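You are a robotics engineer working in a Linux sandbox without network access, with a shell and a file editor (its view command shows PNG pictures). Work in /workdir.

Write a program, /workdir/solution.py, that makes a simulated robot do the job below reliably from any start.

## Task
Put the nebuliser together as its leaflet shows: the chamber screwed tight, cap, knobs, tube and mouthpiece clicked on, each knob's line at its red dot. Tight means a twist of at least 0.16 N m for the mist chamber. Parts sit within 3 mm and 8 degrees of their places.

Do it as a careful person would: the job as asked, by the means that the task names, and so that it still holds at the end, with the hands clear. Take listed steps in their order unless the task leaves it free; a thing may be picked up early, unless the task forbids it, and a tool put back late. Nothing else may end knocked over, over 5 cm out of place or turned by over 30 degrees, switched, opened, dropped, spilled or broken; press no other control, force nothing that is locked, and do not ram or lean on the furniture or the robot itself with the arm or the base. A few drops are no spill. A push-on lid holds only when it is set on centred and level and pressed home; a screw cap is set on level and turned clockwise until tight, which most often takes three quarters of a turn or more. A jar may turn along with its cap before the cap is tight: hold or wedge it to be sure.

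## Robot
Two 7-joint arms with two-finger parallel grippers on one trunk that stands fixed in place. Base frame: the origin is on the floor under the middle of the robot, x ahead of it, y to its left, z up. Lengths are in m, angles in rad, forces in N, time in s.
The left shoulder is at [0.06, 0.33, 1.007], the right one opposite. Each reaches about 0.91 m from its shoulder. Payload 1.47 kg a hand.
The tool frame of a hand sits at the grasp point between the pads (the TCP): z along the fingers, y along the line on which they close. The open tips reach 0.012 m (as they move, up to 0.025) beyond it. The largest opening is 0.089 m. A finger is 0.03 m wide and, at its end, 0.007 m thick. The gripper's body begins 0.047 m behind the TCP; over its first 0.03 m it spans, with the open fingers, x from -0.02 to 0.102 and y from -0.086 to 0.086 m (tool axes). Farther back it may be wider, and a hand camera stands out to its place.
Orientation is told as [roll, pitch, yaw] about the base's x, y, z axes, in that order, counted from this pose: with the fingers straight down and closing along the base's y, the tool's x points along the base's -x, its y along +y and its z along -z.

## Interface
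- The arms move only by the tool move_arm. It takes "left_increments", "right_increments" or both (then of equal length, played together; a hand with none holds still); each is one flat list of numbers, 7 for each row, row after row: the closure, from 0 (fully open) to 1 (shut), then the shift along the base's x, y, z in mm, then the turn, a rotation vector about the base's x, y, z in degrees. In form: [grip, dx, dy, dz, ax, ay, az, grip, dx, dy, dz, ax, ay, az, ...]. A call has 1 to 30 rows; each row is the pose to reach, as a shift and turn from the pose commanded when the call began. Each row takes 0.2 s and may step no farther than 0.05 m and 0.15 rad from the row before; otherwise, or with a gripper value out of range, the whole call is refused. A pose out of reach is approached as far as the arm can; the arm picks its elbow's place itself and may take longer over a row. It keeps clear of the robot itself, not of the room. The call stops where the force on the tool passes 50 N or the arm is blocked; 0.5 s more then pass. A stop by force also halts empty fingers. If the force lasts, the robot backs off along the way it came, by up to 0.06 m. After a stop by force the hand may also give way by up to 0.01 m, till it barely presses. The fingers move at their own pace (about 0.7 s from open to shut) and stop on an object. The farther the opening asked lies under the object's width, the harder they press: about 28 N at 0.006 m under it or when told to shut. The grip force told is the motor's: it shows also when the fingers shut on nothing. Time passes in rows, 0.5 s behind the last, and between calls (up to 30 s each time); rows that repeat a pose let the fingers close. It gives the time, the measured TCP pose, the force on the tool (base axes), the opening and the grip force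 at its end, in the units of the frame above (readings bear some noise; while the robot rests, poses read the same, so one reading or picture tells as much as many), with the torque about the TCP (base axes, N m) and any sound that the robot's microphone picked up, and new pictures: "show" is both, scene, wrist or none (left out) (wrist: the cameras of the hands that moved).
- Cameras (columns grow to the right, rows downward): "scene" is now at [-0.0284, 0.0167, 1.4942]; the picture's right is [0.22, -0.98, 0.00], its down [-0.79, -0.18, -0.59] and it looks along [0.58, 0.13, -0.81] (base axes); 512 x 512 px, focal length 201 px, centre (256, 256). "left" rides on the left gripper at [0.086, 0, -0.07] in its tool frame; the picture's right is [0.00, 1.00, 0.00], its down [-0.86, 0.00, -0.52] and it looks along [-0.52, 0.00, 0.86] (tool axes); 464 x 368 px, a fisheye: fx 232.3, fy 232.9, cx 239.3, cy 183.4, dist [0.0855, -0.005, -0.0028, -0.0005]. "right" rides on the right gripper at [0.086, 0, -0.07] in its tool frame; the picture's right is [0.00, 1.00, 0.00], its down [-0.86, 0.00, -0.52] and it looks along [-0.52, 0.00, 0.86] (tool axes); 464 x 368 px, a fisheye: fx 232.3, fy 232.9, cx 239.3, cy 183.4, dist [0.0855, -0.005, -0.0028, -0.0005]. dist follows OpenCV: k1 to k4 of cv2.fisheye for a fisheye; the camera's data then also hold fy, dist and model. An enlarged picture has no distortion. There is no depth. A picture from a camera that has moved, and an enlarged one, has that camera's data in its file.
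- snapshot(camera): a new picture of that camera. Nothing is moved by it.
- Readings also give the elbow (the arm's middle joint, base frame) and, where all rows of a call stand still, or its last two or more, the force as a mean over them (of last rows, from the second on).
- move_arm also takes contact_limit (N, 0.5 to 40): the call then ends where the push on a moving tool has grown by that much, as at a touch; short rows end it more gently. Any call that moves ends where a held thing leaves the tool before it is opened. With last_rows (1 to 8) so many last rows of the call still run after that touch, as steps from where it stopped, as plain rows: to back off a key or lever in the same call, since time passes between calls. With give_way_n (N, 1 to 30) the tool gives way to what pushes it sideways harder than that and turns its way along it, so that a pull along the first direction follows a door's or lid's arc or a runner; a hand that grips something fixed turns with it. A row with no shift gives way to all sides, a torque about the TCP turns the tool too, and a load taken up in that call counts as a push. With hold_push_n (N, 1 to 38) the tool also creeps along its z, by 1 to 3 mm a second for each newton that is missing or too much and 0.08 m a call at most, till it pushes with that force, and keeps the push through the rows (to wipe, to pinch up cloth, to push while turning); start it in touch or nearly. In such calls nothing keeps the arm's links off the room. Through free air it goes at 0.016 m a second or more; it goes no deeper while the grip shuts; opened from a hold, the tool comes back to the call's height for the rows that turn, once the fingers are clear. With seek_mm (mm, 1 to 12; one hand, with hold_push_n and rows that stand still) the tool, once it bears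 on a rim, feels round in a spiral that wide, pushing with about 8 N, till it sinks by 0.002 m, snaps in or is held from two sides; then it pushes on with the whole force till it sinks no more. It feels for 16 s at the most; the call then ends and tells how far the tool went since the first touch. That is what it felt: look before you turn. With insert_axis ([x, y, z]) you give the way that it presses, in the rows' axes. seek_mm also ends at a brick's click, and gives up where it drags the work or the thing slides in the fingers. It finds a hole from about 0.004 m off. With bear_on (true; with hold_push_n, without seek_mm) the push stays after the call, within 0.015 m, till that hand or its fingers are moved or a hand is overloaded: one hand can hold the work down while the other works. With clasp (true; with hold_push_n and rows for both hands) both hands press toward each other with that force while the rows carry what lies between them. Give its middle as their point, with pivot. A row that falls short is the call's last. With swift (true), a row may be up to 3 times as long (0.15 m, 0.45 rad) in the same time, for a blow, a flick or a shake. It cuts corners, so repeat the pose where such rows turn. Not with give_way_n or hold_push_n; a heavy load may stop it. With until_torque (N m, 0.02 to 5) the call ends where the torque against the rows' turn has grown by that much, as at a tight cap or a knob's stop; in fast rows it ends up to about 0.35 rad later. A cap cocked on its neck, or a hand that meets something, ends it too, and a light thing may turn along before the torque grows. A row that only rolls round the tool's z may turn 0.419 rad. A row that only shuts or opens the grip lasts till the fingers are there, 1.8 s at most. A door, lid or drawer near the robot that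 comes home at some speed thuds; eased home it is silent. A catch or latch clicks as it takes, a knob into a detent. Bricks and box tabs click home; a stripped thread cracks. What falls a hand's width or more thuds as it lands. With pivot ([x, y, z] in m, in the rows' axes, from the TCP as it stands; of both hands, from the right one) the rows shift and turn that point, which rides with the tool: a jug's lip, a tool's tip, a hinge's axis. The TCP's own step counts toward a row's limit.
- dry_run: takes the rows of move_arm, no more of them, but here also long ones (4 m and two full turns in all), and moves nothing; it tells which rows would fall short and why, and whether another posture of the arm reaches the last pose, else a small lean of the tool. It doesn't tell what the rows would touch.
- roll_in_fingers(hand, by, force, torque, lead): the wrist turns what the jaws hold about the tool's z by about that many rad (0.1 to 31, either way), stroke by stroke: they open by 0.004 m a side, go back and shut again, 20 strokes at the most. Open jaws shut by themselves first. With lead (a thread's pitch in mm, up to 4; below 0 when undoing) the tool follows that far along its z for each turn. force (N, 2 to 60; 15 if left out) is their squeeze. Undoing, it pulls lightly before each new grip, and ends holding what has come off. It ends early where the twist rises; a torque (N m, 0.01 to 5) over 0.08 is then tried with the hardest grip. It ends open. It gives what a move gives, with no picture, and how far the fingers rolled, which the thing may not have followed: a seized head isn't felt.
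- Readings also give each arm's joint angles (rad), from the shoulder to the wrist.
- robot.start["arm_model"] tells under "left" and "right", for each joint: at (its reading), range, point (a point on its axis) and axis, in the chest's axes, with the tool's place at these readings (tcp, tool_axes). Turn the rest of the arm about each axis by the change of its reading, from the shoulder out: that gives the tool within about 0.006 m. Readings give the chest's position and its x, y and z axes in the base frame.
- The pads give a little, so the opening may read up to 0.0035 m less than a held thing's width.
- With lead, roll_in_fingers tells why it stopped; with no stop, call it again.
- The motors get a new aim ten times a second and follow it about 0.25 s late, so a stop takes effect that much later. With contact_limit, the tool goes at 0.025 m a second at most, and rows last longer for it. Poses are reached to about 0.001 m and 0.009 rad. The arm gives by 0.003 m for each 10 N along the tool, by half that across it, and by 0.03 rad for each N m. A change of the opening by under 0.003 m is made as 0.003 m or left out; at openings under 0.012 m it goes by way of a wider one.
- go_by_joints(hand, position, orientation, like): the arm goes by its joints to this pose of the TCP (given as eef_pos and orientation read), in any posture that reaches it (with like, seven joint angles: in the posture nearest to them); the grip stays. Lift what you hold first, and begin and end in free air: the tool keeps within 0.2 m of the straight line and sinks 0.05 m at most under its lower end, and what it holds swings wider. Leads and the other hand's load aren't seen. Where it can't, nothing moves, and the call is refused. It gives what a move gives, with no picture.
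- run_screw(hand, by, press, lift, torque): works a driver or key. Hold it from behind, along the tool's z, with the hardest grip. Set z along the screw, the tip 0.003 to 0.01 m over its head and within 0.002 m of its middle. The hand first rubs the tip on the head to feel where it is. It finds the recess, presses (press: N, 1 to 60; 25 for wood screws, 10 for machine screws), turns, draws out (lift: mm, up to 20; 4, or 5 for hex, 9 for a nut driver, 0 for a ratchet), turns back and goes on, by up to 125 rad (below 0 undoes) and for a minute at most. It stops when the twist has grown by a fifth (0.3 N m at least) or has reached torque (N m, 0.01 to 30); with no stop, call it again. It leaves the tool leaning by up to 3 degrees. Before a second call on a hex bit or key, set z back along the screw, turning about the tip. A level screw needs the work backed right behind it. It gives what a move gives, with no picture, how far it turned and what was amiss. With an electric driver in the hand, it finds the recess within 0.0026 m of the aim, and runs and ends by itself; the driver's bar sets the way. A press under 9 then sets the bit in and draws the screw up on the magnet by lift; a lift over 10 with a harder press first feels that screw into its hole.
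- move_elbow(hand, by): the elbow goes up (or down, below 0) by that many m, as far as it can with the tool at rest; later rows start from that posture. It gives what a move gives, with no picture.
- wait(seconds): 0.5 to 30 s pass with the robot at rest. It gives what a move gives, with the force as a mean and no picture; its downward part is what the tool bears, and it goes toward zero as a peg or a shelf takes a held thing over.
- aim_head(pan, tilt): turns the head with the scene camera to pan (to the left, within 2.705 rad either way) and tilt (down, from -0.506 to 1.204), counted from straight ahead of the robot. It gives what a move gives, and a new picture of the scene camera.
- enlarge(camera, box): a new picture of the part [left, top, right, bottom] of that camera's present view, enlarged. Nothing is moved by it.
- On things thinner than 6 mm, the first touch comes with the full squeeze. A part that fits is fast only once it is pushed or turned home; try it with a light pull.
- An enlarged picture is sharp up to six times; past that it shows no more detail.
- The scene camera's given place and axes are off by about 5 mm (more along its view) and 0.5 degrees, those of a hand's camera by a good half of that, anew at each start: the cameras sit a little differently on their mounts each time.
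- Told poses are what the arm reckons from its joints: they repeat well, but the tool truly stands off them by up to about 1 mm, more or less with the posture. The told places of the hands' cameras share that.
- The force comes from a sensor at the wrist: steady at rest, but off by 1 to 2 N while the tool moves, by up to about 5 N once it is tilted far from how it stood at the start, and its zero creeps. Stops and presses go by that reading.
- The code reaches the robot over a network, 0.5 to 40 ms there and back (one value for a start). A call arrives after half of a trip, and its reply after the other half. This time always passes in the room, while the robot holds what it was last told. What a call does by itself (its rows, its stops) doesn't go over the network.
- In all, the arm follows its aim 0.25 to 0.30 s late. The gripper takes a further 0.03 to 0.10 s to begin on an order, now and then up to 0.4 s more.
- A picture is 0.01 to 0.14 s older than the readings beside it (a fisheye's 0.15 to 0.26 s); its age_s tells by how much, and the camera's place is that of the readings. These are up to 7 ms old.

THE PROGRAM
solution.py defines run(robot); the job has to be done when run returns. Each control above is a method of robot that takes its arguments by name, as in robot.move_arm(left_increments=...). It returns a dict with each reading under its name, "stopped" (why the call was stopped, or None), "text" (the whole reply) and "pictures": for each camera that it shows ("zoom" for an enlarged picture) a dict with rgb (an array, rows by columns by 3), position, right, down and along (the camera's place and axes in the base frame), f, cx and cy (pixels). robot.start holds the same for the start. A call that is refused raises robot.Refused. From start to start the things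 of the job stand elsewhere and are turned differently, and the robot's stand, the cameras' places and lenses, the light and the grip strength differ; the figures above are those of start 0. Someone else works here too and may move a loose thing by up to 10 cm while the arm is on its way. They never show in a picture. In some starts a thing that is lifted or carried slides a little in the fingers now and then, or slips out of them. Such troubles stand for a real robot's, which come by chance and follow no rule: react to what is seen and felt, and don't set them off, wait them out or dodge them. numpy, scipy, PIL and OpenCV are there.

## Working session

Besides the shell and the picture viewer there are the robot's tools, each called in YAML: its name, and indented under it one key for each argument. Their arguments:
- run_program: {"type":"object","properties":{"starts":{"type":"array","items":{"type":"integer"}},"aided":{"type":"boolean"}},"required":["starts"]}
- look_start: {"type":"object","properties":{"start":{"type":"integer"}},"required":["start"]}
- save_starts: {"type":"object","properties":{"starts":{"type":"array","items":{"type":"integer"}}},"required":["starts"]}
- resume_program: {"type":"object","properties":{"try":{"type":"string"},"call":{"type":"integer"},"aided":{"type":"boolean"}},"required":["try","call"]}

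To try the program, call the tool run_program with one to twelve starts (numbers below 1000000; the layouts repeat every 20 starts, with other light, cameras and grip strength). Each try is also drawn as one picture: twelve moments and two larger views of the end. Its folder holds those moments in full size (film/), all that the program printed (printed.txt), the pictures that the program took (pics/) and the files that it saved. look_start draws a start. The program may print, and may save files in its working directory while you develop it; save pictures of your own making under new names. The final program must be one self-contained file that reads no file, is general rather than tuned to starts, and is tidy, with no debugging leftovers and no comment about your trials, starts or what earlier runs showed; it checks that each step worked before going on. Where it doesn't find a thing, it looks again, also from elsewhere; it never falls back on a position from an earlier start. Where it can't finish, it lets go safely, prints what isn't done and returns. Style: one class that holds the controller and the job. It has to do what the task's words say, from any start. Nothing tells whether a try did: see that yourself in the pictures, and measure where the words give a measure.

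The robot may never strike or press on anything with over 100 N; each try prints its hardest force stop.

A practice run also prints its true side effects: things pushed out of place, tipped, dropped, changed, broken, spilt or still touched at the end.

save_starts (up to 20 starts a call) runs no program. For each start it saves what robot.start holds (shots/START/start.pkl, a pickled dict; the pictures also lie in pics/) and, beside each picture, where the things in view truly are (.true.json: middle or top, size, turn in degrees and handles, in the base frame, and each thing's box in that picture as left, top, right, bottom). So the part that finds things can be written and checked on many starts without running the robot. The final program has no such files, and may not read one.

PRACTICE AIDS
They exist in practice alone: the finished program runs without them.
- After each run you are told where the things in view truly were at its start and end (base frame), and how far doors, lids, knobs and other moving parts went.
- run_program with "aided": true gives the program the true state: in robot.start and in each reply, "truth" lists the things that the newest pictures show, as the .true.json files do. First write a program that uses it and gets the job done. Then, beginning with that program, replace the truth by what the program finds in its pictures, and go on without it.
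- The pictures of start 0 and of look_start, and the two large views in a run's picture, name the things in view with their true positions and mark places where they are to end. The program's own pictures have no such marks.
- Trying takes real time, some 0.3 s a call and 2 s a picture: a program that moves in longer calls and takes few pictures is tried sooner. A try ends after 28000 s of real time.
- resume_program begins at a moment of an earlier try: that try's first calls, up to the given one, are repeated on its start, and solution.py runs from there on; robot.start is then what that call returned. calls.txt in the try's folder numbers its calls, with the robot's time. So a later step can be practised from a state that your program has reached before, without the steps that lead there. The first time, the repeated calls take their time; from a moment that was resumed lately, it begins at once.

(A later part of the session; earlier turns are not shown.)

run_program:
  starts: [100,101,102,103,104,105,106,107,108,109]

```text
start 100: the program ran to its end; ended at 930 s after 524 calls; force stops 0; side effects: none; picture: runs/028_start100/film.png
truly, at the start (base frame, m): nebuliser base middle [0.679, 0.019, 0.785], turned -90.0 degrees; cup holder ring middle [0.585, 0.169, 0.758], turned -90.0 degrees; medicine cup middle [0.586, 0.254, 0.766], turned -90.0 degrees; green baffle middle [0.67, 0.169, 0.773], turned -90.0 degrees; air filter middle [0.668, -0.131, 0.761], turned -90.0 degrees; mist chamber middle [0.691, 0.253, 0.791], turned -90.0 degrees; ribbed tube middle [0.755, 0.173, 0.782], turned -90.0 degrees; mouthpiece middle [0.748, -0.132, 0.775], turned -90.0 degrees; filter cap middle [0.668, -0.201, 0.763], turned -90.0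 degrees; mist knob middle [0.588, -0.131, 0.759], turned -90.0 degrees; timer knob middle [0.588, -0.201, 0.759], turned -90.0 degrees; nebuliser parts board middle [0.669, 0.019, 0.751], turned -90.0 degrees; plaster pack middle [0.565, 0.42, 0.748], turned -87.0 degrees; gauze pack middle [0.64, 0.415, 0.748], turned -94.0 degrees; folded green t-shirt middle [0.661, -0.425, 0.771], turned -89.0 degrees; folded green t-shirt middle [0.66, -0.434, 0.75], turned -91.0 degrees
truly, at the end (base frame, m): nebuliser base middle [0.679, 0.019, 0.785], turned -92.0 degrees; cup holder ring middle [0.678, -0.027, 0.821], turned -92.0 degrees; medicine cup middle [0.678, -0.027, 0.822], turned -93.0 degrees; green baffle middle [0.677, -0.027, 0.832], turned -92.0 degrees; air filter middle [0.709, 0.068, 0.813], turned -89.0 degrees; mist chamber middle [0.678, -0.026, 0.843], turned -92.0 degrees; ribbed tube middle [0.678, -0.026, 0.898], turned -90.0 degrees; mouthpiece middle [0.678, -0.026, 0.939], turned -92.0 degrees; filter cap middle [0.709, 0.068, 0.816], turned -89.0 degrees; mist knob middle [0.655, 0.084, 0.812], turned -92.0 degrees; timer knob middle [0.654, 0.038, 0.812], turned -93.0 degrees; folded green t-shirt middle [0.661, -0.425, 0.771], turned -89.0 degrees; gauze pack middle [0.64, 0.415, 0.748], turned -94.0 degrees; folded green t-shirt middle [0.66, -0.434, 0.75], turned -91.0 degrees; plaster pack middle [0.565, 0.42, 0.748], turned -87.0 degrees; ointment pack middle [0.715, 0.42, 0.748], turned -88.0 degrees
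Trouble: the filter cap slipped out of the fingers.
The nebuliser is put together.

start 101: the program ran to its end; ended at 811 s after 475 calls; force stops 0; side effects: none; picture: runs/028_start101/film.png
truly, at the start (base frame, m): nebuliser base middle [0.684, 0.032, 0.785], turned -91.0 degrees; cup holder ring middle [0.59, 0.183, 0.758], turned -91.0 degrees; medicine cup middle [0.591, 0.268, 0.766], turned -91.0 degrees; green baffle middle [0.675, 0.182, 0.773], turned -91.0 degrees; air filter middle [0.672, -0.118, 0.761], turned -91.0 degrees; mist chamber middle [0.696, 0.267, 0.791], turned -91.0 degrees; ribbed tube middle [0.76, 0.186, 0.782], turned -91.0 degrees; mouthpiece middle [0.752, -0.118, 0.775], turned -91.0 degrees; filter cap middle [0.672, -0.188, 0.763], turned -91.0 degrees; mist knob middle [0.592, -0.117, 0.759], turned -91.0 degrees; timer knob middle [0.592, -0.187, 0.759], turned -91.0 degrees; plaster pack middle [0.565, 0.42, 0.748], turned -87.0 degrees; nebuliser parts board middle [0.674, 0.032, 0.751], turned -91.0 degrees
truly, at the end (base frame, m): nebuliser base middle [0.683, 0.032, 0.785], turned -91.0 degrees; cup holder ring middle [0.683, -0.013, 0.821], turned -91.0 degrees; medicine cup middle [0.683, -0.013, 0.822], turned -91.0 degrees; green baffle middle [0.683, -0.013, 0.832], turned -90.0 degrees; air filter middle [0.712, 0.081, 0.813], turned -91.0 degrees; mist chamber middle [0.683, -0.013, 0.843], turned -91.0 degrees; ribbed tube middle [0.683, -0.013, 0.898], turned -91.0 degrees; mouthpiece middle [0.683, -0.013, 0.939], turned -90.0 degrees; filter cap middle [0.712, 0.082, 0.816], turned -91.0 degrees; mist knob middle [0.658, 0.096, 0.812], turned -90.0 degrees; timer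 knob middle [0.658, 0.05, 0.812], turned -89.0 degrees; folded green t-shirt middle [0.661, -0.425, 0.771], turned -89.0 degrees; gauze pack middle [0.64, 0.415, 0.748], turned -94.0 degrees; folded green t-shirt middle [0.66, -0.434, 0.75], turned -91.0 degrees; plaster pack middle [0.565, 0.42, 0.748], turned -87.0 degrees; ointment pack middle [0.715, 0.42, 0.748], turned -88.0 degrees
The nebuliser is put together.

start 102: the program ran to its end; ended at 836 s after 477 calls; force stops 0; side effects: none; picture: runs/028_start102/film.png
truly, at the start (base frame, m): nebuliser base middle [0.69, 0.02, 0.785], turned -90.0 degrees; cup holder ring middle [0.595, 0.17, 0.758], turned -90.0 degrees; medicine cup middle [0.595, 0.255, 0.766], turned -90.0 degrees; green baffle middle [0.68, 0.17, 0.773], turned -90.0 degrees; air filter middle [0.68, -0.13, 0.761], turned -90.0 degrees; mist chamber middle [0.7, 0.255, 0.791], turned -90.0 degrees; ribbed tube middle [0.765, 0.175, 0.782], turned -90.0 degrees; mouthpiece middle [0.76, -0.13, 0.775], turned -90.0 degrees; filter cap middle [0.68, -0.2, 0.763], turned -90.0 degrees; mist knob middle [0.6, -0.13, 0.759], turned -90.0 degrees; timer knob middle [0.6, -0.2, 0.759], turned -90.0 degrees; plaster pack middle [0.565, 0.42, 0.748], turned -87.0 degrees; gauze pack middle [0.64, 0.415, 0.748], turned -94.0 degrees; folded green t-shirt middle [0.661, -0.425, 0.771], turned -89.0 degrees; ointment pack middle [0.715, 0.42, 0.748], turned -88.0 degrees
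truly, at the end (base frame, m): nebuliser base middle [0.689, 0.02, 0.785], turned -91.0 degrees; cup holder ring middle [0.688, -0.026, 0.821], turned -91.0 degrees; medicine cup middle [0.689, -0.026, 0.822], turned -91.0 degrees; green baffle middle [0.688, -0.026, 0.832], turned -90.0 degrees; mist chamber middle [0.688, -0.025, 0.843], turned -91.0 degrees; ribbed tube middle [0.688, -0.025, 0.898], turned -89.0 degrees; mouthpiece middle [0.688, -0.025, 0.939], turned -91.0 degrees; filter cap middle [0.717, 0.069, 0.816], turned -90.0 degrees; mist knob middle [0.664, 0.084, 0.812], turned -90.0 degrees; timer knob middle [0.663, 0.038, 0.812], turned -91.0 degrees; folded green t-shirt middle [0.661, -0.425, 0.771], turned -89.0 degrees; gauze pack middle [0.64, 0.415, 0.748], turned -94.0 degrees; folded green t-shirt middle [0.66, -0.434, 0.75], turned -91.0 degrees; plaster pack middle [0.565, 0.42, 0.748], turned -87.0 degrees; ointment pack middle [0.715, 0.42, 0.748], turned -88.0 degrees; wipe pack middle [0.79, 0.415, 0.748], turned -92.0 degrees
The nebuliser is put together.

start 103: the program ran to its end; ended at 859 s after 500 calls; force stops 0; side effects: none; picture: runs/028_start103/film.png
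truly, at the start (base frame, m): nebuliser base middle [0.696, 0.025, 0.785], turned -87.0 degrees; cup holder ring middle [0.593, 0.17, 0.758], turned -87.0 degrees; medicine cup middle [0.589, 0.255, 0.766], turned -87.0 degrees; green baffle middle [0.678, 0.175, 0.773], turned -87.0 degrees; air filter middle [0.694, -0.125, 0.761], turned -87.0 degrees; mist chamber middle [0.694, 0.261, 0.791], turned -87.0 degrees; ribbed tube middle [0.763, 0.184, 0.782], turned -87.0 degrees; mouthpiece middle [0.773, -0.121, 0.775], turned -87.0 degrees; filter cap middle [0.697, -0.195, 0.763], turned -87.0 degrees; mist knob middle [0.614, -0.129, 0.759], turned -87.0 degrees; timer knob middle [0.617, -0.199, 0.759], turned -87.0 degrees; plaster pack middle [0.565, 0.42, 0.748], turned -87.0 degrees; folded green t-shirt middle [0.661, -0.425, 0.771], turned -89.0 degrees; gauze pack middle [0.64, 0.415, 0.748], turned -94.0 degrees; folded green t-shirt middle [0.66, -0.434, 0.75], turned -91.0 degrees
truly, at the end (base frame, m): nebuliser base middle [0.696, 0.025, 0.785], turned -87.0 degrees; cup holder ring middle [0.699, -0.02, 0.821], turned -87.0 degrees; medicine cup middle [0.699, -0.02, 0.822], turned -87.0 degrees; green baffle middle [0.699, -0.02, 0.832], turned -86.0 degrees; mist chamber middle [0.699, -0.02, 0.843], turned -87.0 degrees; ribbed tube middle [0.699, -0.02, 0.898], turned -87.0 degrees; mouthpiece middle [0.699, -0.02, 0.939], turned -87.0 degrees; filter cap middle [0.721, 0.076, 0.816], turned -86.0 degrees; mist knob middle [0.667, 0.087, 0.812], turned -86.0 degrees; timer knob middle [0.669, 0.041, 0.812], turned -87.0 degrees; folded green t-shirt middle [0.661, -0.425, 0.771], turned -89.0 degrees; gauze pack middle [0.64, 0.415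, 0.748], turned -94.0 degrees; folded green t-shirt middle [0.66, -0.434, 0.75], turned -91.0 degrees; plaster pack middle [0.565, 0.42, 0.748], turned -87.0 degrees; ointment pack middle [0.715, 0.42, 0.748], turned -88.0 degrees; wipe pack middle [0.79, 0.415, 0.748], turned -92.0 degrees
The nebuliser is put together.

start 104: the program ran to its end; ended at 830 s after 490 calls; force stops 0; side effects: none; picture: runs/028_start104/film.png
truly, at the start (base frame, m): nebuliser base middle [0.694, 0.04, 0.785], turned -88.0 degrees; cup holder ring middle [0.594, 0.187, 0.758], turned -88.0 degrees; medicine cup middle [0.591, 0.272, 0.766], turned -88.0 degrees; green baffle middle [0.679, 0.19, 0.773], turned -88.0 degrees; air filter middle [0.688, -0.11, 0.761], turned -88.0 degrees; mist chamber middle [0.696, 0.275, 0.791], turned -88.0 degrees; ribbed tube middle [0.764, 0.197, 0.782], turned -88.0 degrees; mouthpiece middle [0.768, -0.108, 0.775], turned -88.0 degrees; filter cap middle [0.69, -0.18, 0.763], turned -88.0 degrees; mist knob middle [0.608, -0.113, 0.759], turned -88.0 degrees; timer knob middle [0.61, -0.183, 0.759], turned -88.0 degrees; nebuliser parts board middle [0.684, 0.04, 0.751], turned -88.0 degrees; plaster pack middle [0.565, 0.42, 0.748], turned -87.0 degrees
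truly, at the end (base frame, m): nebuliser base middle [0.693, 0.04, 0.785], turned -89.0 degrees; cup holder ring middle [0.694, -0.004, 0.821], turned -90.0 degrees; medicine cup middle [0.694, -0.005, 0.822], turned -90.0 degrees; green baffle middle [0.694, -0.005, 0.832], turned -88.0 degrees; air filter middle [0.721, 0.09, 0.813], turned -89.0 degrees; mist chamber middle [0.694, -0.005, 0.843], turned -90.0 degrees; ribbed tube middle [0.694, -0.005, 0.898], turned -88.0 degrees; mouthpiece middle [0.694, -0.005, 0.94], turned -89.0 degrees; filter cap middle [0.721, 0.09, 0.816], turned -89.0 degrees; mist knob middle [0.667, 0.104, 0.812], turned -89.0 degrees; timer knob middle [0.667, 0.058, 0.812], turned -90.0 degrees; folded green t-shirt middle [0.661, -0.425, 0.771], turned -89.0 degrees; gauze pack middle [0.64, 0.415, 0.748], turned -94.0 degrees; folded green t-shirt middle [0.66, -0.434, 0.75], turned -91.0 degrees; plaster pack middle [0.565, 0.42, 0.748], turned -87.0 degrees; ointment pack middle [0.715, 0.42, 0.748], turned -88.0 degrees
The nebuliser is put together.

start 105: the program ran to its end; ended at 866 s after 498 calls; force stops 0; side effects: none; picture: runs/028_start105/film.png
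truly, at the start (base frame, m): nebuliser base middle [0.69, 0.043, 0.785], turned -86.0 degrees; cup holder ring middle [0.586, 0.187, 0.758], turned -86.0 degrees; medicine cup middle [0.58, 0.271, 0.766], turned -86.0 degrees; green baffle middle [0.671, 0.192, 0.773], turned -86.0 degrees; air filter middle [0.69, -0.107, 0.761], turned -86.0 degrees; mist chamber middle [0.685, 0.278, 0.791], turned -86.0 degrees; ribbed tube middle [0.755, 0.203, 0.782], turned -86.0 degrees; mouthpiece middle [0.77, -0.102, 0.775], turned -86.0 degrees; filter cap middle [0.695, -0.177, 0.763], turned -86.0 degrees; mist knob middle [0.61, -0.112, 0.759], turned -86.0 degrees; timer knob middle [0.615, -0.182, 0.759], turned -86.0 degrees; nebuliser parts board middle [0.68, 0.042, 0.751], turned -86.0 degrees; folded green t-shirt middle [0.661, -0.425, 0.771], turned -89.0 degrees; plaster pack middle [0.565, 0.42, 0.748], turned -87.0 degrees; folded green t-shirt middle [0.66, -0.434, 0.75], turned -91.0 degrees
truly, at the end (base frame, m): nebuliser base middle [0.69, 0.043, 0.785], turned -87.0 degrees; cup holder ring middle [0.692, -0.003, 0.821], turned -87.0 degrees; medicine cup middle [0.691, -0.004, 0.822], turned -87.0 degrees; green baffle middle [0.691, -0.004, 0.832], turned -86.0 degrees; air filter middle [0.715, 0.095, 0.813], turned -87.0 degrees; mist chamber middle [0.692, -0.002, 0.843], turned -87.0 degrees; ribbed tube middle [0.692, -0.002, 0.898], turned -86.0 degrees; mouthpiece middle [0.692, -0.002, 0.94], turned -86.0 degrees; filter cap middle [0.715, 0.094, 0.816], turned -86.0 degrees; mist knob middle [0.66, 0.105, 0.812], turned -87.0 degrees; timer knob middle [0.663, 0.059, 0.812], turned -86.0 degrees; folded green t-shirt middle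 [0.661, -0.425, 0.771], turned -89.0 degrees; gauze pack middle [0.64, 0.415, 0.748], turned -94.0 degrees; folded green t-shirt middle [0.66, -0.434, 0.75], turned -91.0 degrees; plaster pack middle [0.565, 0.42, 0.748], turned -87.0 degrees; ointment pack middle [0.715, 0.42, 0.748], turned -88.0 degrees
The nebuliser is put together.

start 106: the program ran to its end; ended at 857 s after 498 calls; force stops 0; side effects: none; picture: runs/028_start106/film.png
truly, at the start (base frame, m): nebuliser base middle [0.685, 0.03, 0.785], turned -92.0 degrees; cup holder ring middle [0.595, 0.184, 0.758], turned -92.0 degrees; medicine cup middle [0.598, 0.269, 0.766], turned -92.0 degrees; green baffle middle [0.68, 0.181, 0.773], turned -92.0 degrees; air filter middle [0.67, -0.119, 0.761], turned -92.0 degrees; mist chamber middle [0.703, 0.265, 0.791], turned -92.0 degrees; ribbed tube middle [0.765, 0.183, 0.782], turned -92.0 degrees; mouthpiece middle [0.749, -0.122, 0.775], turned -92.0 degrees; filter cap middle [0.667, -0.189, 0.763], turned -92.0 degrees; mist knob middle [0.59, -0.116, 0.759], turned -92.0 degrees; timer knob middle [0.587, -0.186, 0.759], turned -92.0 degrees; plaster pack middle [0.565, 0.42, 0.748], turned -87.0 degrees; gauze pack middle [0.64, 0.415, 0.748], turned -94.0 degrees; ointment pack middle [0.715, 0.42, 0.748], turned -88.0 degrees; nebuliser parts board middle [0.675, 0.031, 0.751], turned -92.0 degrees; folded green t-shirt middle [0.661, -0.425, 0.771], turned -89.0 degrees
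truly, at the end (base frame, m): nebuliser base middle [0.684, 0.03, 0.785], turned -93.0 degrees; cup holder ring middle [0.682, -0.015, 0.821], turned -94.0 degrees; medicine cup middle [0.682, -0.015, 0.822], turned -94.0 degrees; green baffle middle [0.682, -0.016, 0.832], turned -94.0 degrees; air filter middle [0.715, 0.078, 0.813], turned -94.0 degrees; mist chamber middle [0.682, -0.015, 0.843], turned -93.0 degrees; ribbed tube middle [0.682, -0.015, 0.898], turned -92.0 degrees; mouthpiece middle [0.682, -0.015, 0.939], turned -93.0 degrees; filter cap middle [0.715, 0.079, 0.816], turned -93.0 degrees; mist knob middle [0.662, 0.096, 0.812], turned -94.0 degrees; timer knob middle [0.659, 0.05, 0.812], turned -93.0 degrees; folded green t-shirt middle [0.661, -0.425, 0.771], turned -89.0 degrees; gauze pack middle [0.64, 0.415, 0.748], turned -94.0 degrees; folded green t-shirt middle [0.66, -0.434, 0.75], turned -91.0 degrees; plaster pack middle [0.565, 0.42, 0.748], turned -87.0 degrees; ointment pack middle [0.715, 0.42, 0.748], turned -88.0 degrees
The nebuliser is put together.

start 107: the program ran to its end; ended at 1128 s after 561 calls; force stops 0; side effects: none; picture: runs/028_start107/film.png
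truly, at the start (base frame, m): nebuliser base middle [0.69, 0.02, 0.785], turned -90.0 degrees; cup holder ring middle [0.595, 0.17, 0.758], turned -90.0 degrees; medicine cup middle [0.595, 0.255, 0.766], turned -90.0 degrees; green baffle middle [0.68, 0.17, 0.773], turned -90.0 degrees; air filter middle [0.68, -0.13, 0.761], turned -90.0 degrees; mist chamber middle [0.7, 0.255, 0.791], turned -90.0 degrees; ribbed tube middle [0.765, 0.175, 0.782], turned -90.0 degrees; mouthpiece middle [0.76, -0.13, 0.775], turned -90.0 degrees; filter cap middle [0.68, -0.2, 0.763], turned -90.0 degrees; mist knob middle [0.6, -0.13, 0.759], turned -90.0 degrees; timer knob middle [0.6, -0.2, 0.759], turned -90.0 degrees; nebuliser parts board middle [0.68, 0.02, 0.751], turned -90.0 degrees; folded green t-shirt middle [0.661, -0.425, 0.771], turned -89.0 degrees; folded green t-shirt middle [0.66, -0.434, 0.75], turned -91.0 degrees
truly, at the end (base frame, m): nebuliser base middle [0.69, 0.02, 0.785], turned -90.0 degrees; cup holder ring middle [0.69, -0.025, 0.821], turned -95.0 degrees; medicine cup middle [0.69, -0.025, 0.822], turned -95.0 degrees; green baffle middle [0.69, -0.025, 0.832], turned -87.0 degrees; mist chamber middle [0.69, -0.025, 0.843], turned -90.0 degrees; ribbed tube middle [0.69, -0.025, 0.898], turned -90.0 degrees; mouthpiece middle [0.69, -0.025, 0.939], turned -91.0 degrees; filter cap middle [0.718, 0.07, 0.816], turned -86.0 degrees; mist knob middle [0.664, 0.084, 0.812], turned -90.0 degrees; timer knob middle [0.664, 0.038, 0.812], turned -91.0 degrees; folded green t-shirt middle [0.661, -0.425, 0.771], turned -89.0 degrees; gauze pack middle [0.64, 0.415, 0.748], turned -94.0 degrees; folded green t-shirt middle [0.66, -0.434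, 0.75], turned -91.0 degrees; plaster pack middle [0.565, 0.42, 0.748], turned -87.0 degrees; ointment pack middle [0.715, 0.42, 0.748], turned -88.0 degrees; wipe pack middle [0.79, 0.415, 0.748], turned -92.0 degrees
Trouble: the timer knob slipped out of the fingers.
The nebuliser is put together.

start 108: the program ran to its end; ended at 843 s after 497 calls; force stops 0; side effects: none; picture: runs/028_start108/film.png
truly, at the start (base frame, m): nebuliser base middle [0.689, 0.024, 0.785], turned -88.0 degrees; cup holder ring middle [0.59, 0.172, 0.758], turned -88.0 degrees; medicine cup middle [0.588, 0.257, 0.766], turned -88.0 degrees; green baffle middle [0.675, 0.174, 0.773], turned -88.0 degrees; air filter middle [0.683, -0.126, 0.761], turned -88.0 degrees; mist chamber middle [0.693, 0.259, 0.791], turned -88.0 degrees; ribbed tube middle [0.76, 0.181, 0.782], turned -88.0 degrees; mouthpiece middle [0.763, -0.124, 0.775], turned -88.0 degrees; filter cap middle [0.685, -0.196, 0.763], turned -88.0 degrees; mist knob middle [0.603, -0.128, 0.759], turned -88.0 degrees; timer knob middle [0.605, -0.198, 0.759], turned -88.0 degrees; plaster pack middle [0.565, 0.42, 0.748], turned -87.0 degrees; gauze pack middle [0.64, 0.415, 0.748], turned -94.0 degrees; folded green t-shirt middle [0.661, -0.425, 0.771], turned -89.0 degrees; nebuliser parts board middle [0.679, 0.024, 0.751], turned -88.0 degrees; ointment pack middle [0.715, 0.42, 0.748], turned -88.0 degrees
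truly, at the end (base frame, m): nebuliser base middle [0.689, 0.024, 0.785], turned -88.0 degrees; cup holder ring middle [0.691, -0.021, 0.821], turned -89.0 degrees; medicine cup middle [0.691, -0.02, 0.822], turned -89.0 degrees; green baffle middle [0.691, -0.021, 0.832], turned -88.0 degrees; mist chamber middle [0.69, -0.021, 0.843], turned -89.0 degrees; ribbed tube middle [0.69, -0.021, 0.898], turned -88.0 degrees; mouthpiece middle [0.69, -0.021, 0.939], turned -88.0 degrees; filter cap middle [0.715, 0.075, 0.816], turned -88.0 degrees; mist knob middle [0.661, 0.088, 0.812], turned -88.0 degrees; timer knob middle [0.662, 0.042, 0.812], turned -88.0 degrees; folded green t-shirt middle [0.661, -0.425, 0.771], turned -89.0 degrees; gauze pack middle [0.64, 0.415, 0.748], turned -94.0 degrees; folded green t-shirt middle [0.66, -0.434, 0.75], turned -91.0 degrees; plaster pack middle [0.565, 0.42, 0.748], turned -87.0 degrees; ointment pack middle [0.715, 0.42, 0.748], turned -88.0 degrees; wipe pack middle [0.79, 0.415, 0.748], turned -92.0 degrees
The nebuliser is put together.

start 109: the program ran to its end; ended at 854 s after 501 calls; force stops 0; side effects: none; picture: runs/028_start109/film.png
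truly, at the start (base frame, m): nebuliser base middle [0.683, 0.024, 0.785], turned -88.0 degrees; cup holder ring middle [0.584, 0.171, 0.758], turned -88.0 degrees; medicine cup middle [0.581, 0.256, 0.766], turned -88.0 degrees; green baffle middle [0.669, 0.174, 0.773], turned -88.0 degrees; air filter middle [0.677, -0.126, 0.761], turned -88.0 degrees; mist chamber middle [0.686, 0.259, 0.791], turned -88.0 degrees; ribbed tube middle [0.753, 0.181, 0.782], turned -88.0 degrees; mouthpiece middle [0.757, -0.124, 0.775], turned -88.0 degrees; filter cap middle [0.679, -0.196, 0.763], turned -88.0 degrees; mist knob middle [0.597, -0.128, 0.759], turned -88.0 degrees; timer knob middle [0.599, -0.198, 0.759], turned -88.0 degrees; nebuliser parts board middle [0.673, 0.024, 0.751], turned -88.0 degrees; plaster pack middle [0.565, 0.42, 0.748], turned -87.0 degrees; gauze pack middle [0.64, 0.415, 0.748], turned -94.0 degrees
truly, at the end (base frame, m): nebuliser base middle [0.682, 0.024, 0.785], turned -89.0 degrees; cup holder ring middle [0.684, -0.02, 0.821], turned -89.0 degrees; medicine cup middle [0.684, -0.021, 0.822], turned -89.0 degrees; green baffle middle [0.684, -0.021, 0.832], turned -87.0 degrees; air filter middle [0.709, 0.075, 0.813], turned -88.0 degrees; mist chamber middle [0.683, -0.021, 0.843], turned -92.0 degrees; ribbed tube middle [0.683, -0.021, 0.898], turned -88.0 degrees; mouthpiece middle [0.683, -0.021, 0.939], turned -89.0 degrees; filter cap middle [0.709, 0.075, 0.816], turned -89.0 degrees; mist knob middle [0.655, 0.088, 0.812], turned -88.0 degrees; timer knob middle [0.656, 0.042, 0.812], turned -87.0 degrees; folded green t-shirt middle [0.661, -0.425, 0.771], turned -89.0 degrees; gauze pack middle [0.64, 0.415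, 0.748], turned -94.0 degrees; folded green t-shirt middle [0.66, -0.434, 0.75], turned -91.0 degrees; plaster pack middle [0.565, 0.42, 0.748], turned -87.0 degrees; ointment pack middle [0.715, 0.42, 0.748], turned -88.0 degrees
The nebuliser is put together.
```

View /workdir/runs/028_start107/film.png

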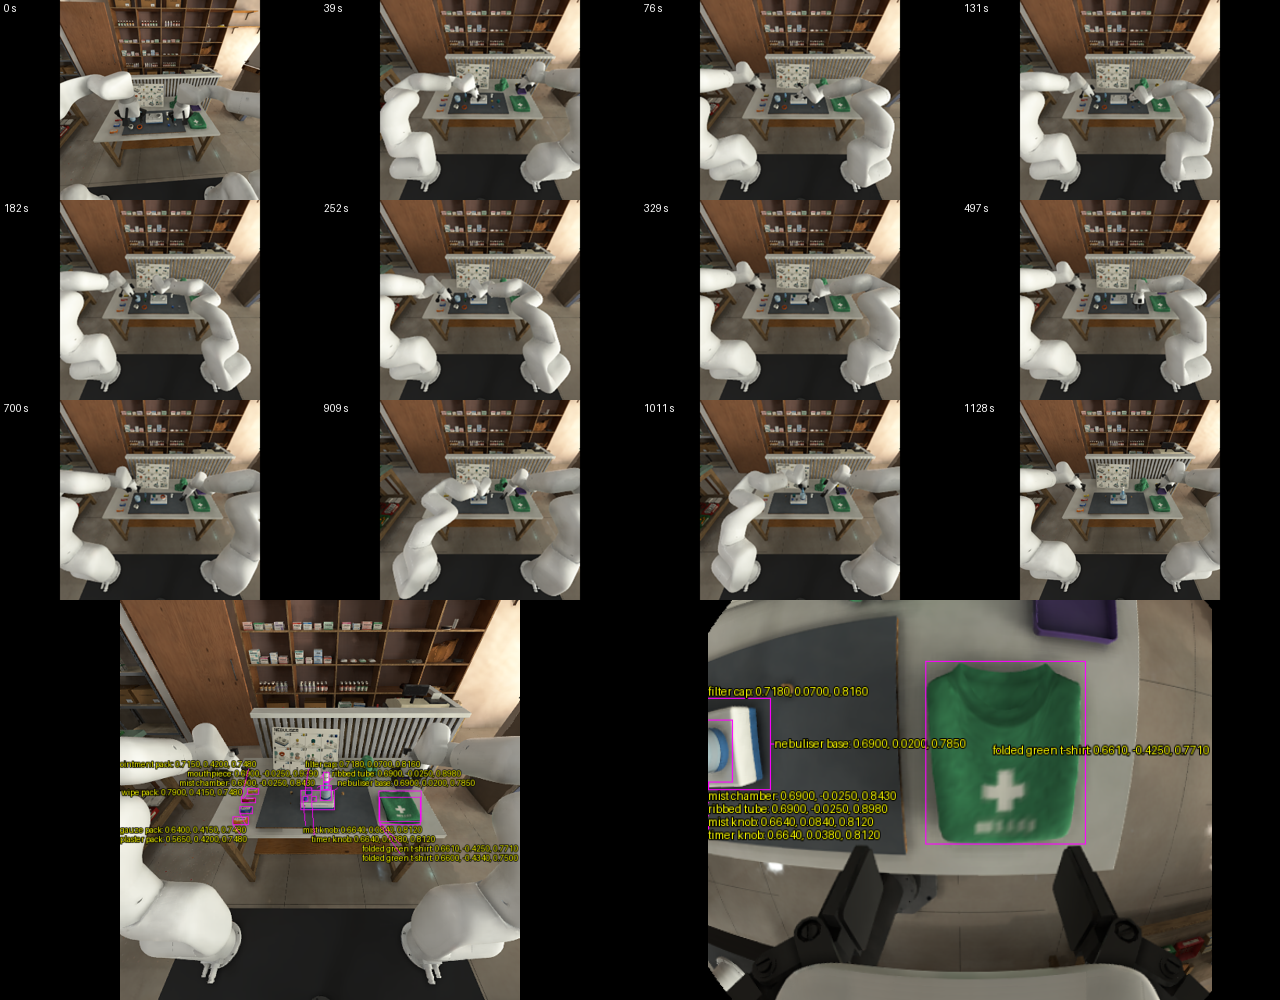

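```bash
cd /workdir; ls runs/028_start107; ls runs/028_start107/pics | head -40 | tr '\n' ' '; cat runs/028_start107/printed.txt | tail -5; head -5 runs/028_start107/calls.txt | cut -c1-200; grep -c . runs/028_start107/calls.txt; grep -i "snap\|thud\|crack" runs/028_start107/calls.txt | head
```

```text
calls.txt
film
film.png
pics
printed.txt
solution.py
000_left.json 000_left.png 000_right.json 000_right.png 000_scene.json 000_scene.png 004_scene.json 004_scene.png 005_zoom.json 005_zoom.png 008_zoom.json 008_zoom.png 011_zoom.json 011_zoom.png 014_zoom.json 014_zoom.png 017_zoom.json 017_zoom.png 024_zoom.json 024_zoom.png 028_zoom.json 028_zoom.png 031_zoom.json 031_zoom.png 034_zoom.json 034_zoom.png 037_zoom.json 037_zoom.png 044_zoom.json 044_zoom.png 046_zoom.json 046_zoom.png 050_zoom.json 050_zoom.png 055_zoom.json 055_zoom.png 058_zoom.json 058_zoom.png 062_zoom.json 062_zoom.png Trouble: the timer knob slipped out of the fingers.
The nebuliser is put together.
1 3.4 s go_by_joints
2 6.6 s go_by_joints
3 7.8 s aim_head
4 8.4 s enlarge
5 14.8 s move_arm
561
```

```bash
cd /workdir && cat > mont.py <<'E'
import sys,glob,cv2,numpy as np
rows=[]
for d in sys.argv[1:]:
    z=sorted(glob.glob('runs/%s/pics/*_zoom.png'%d),key=lambda f:int(f.split('/')[-1].split('_')[0]))
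    rows.append(np.hstack([cv2.resize(cv2.imread(z[i]),(300,300)) for i in (18,22,-8,-2,-1)]))
cv2.imwrite('/tmp/m.png',np.vstack(rows))
E
python3 mont.py 028_start102 028_start103 028_start107 028_start108
```

```text
(no output)
```

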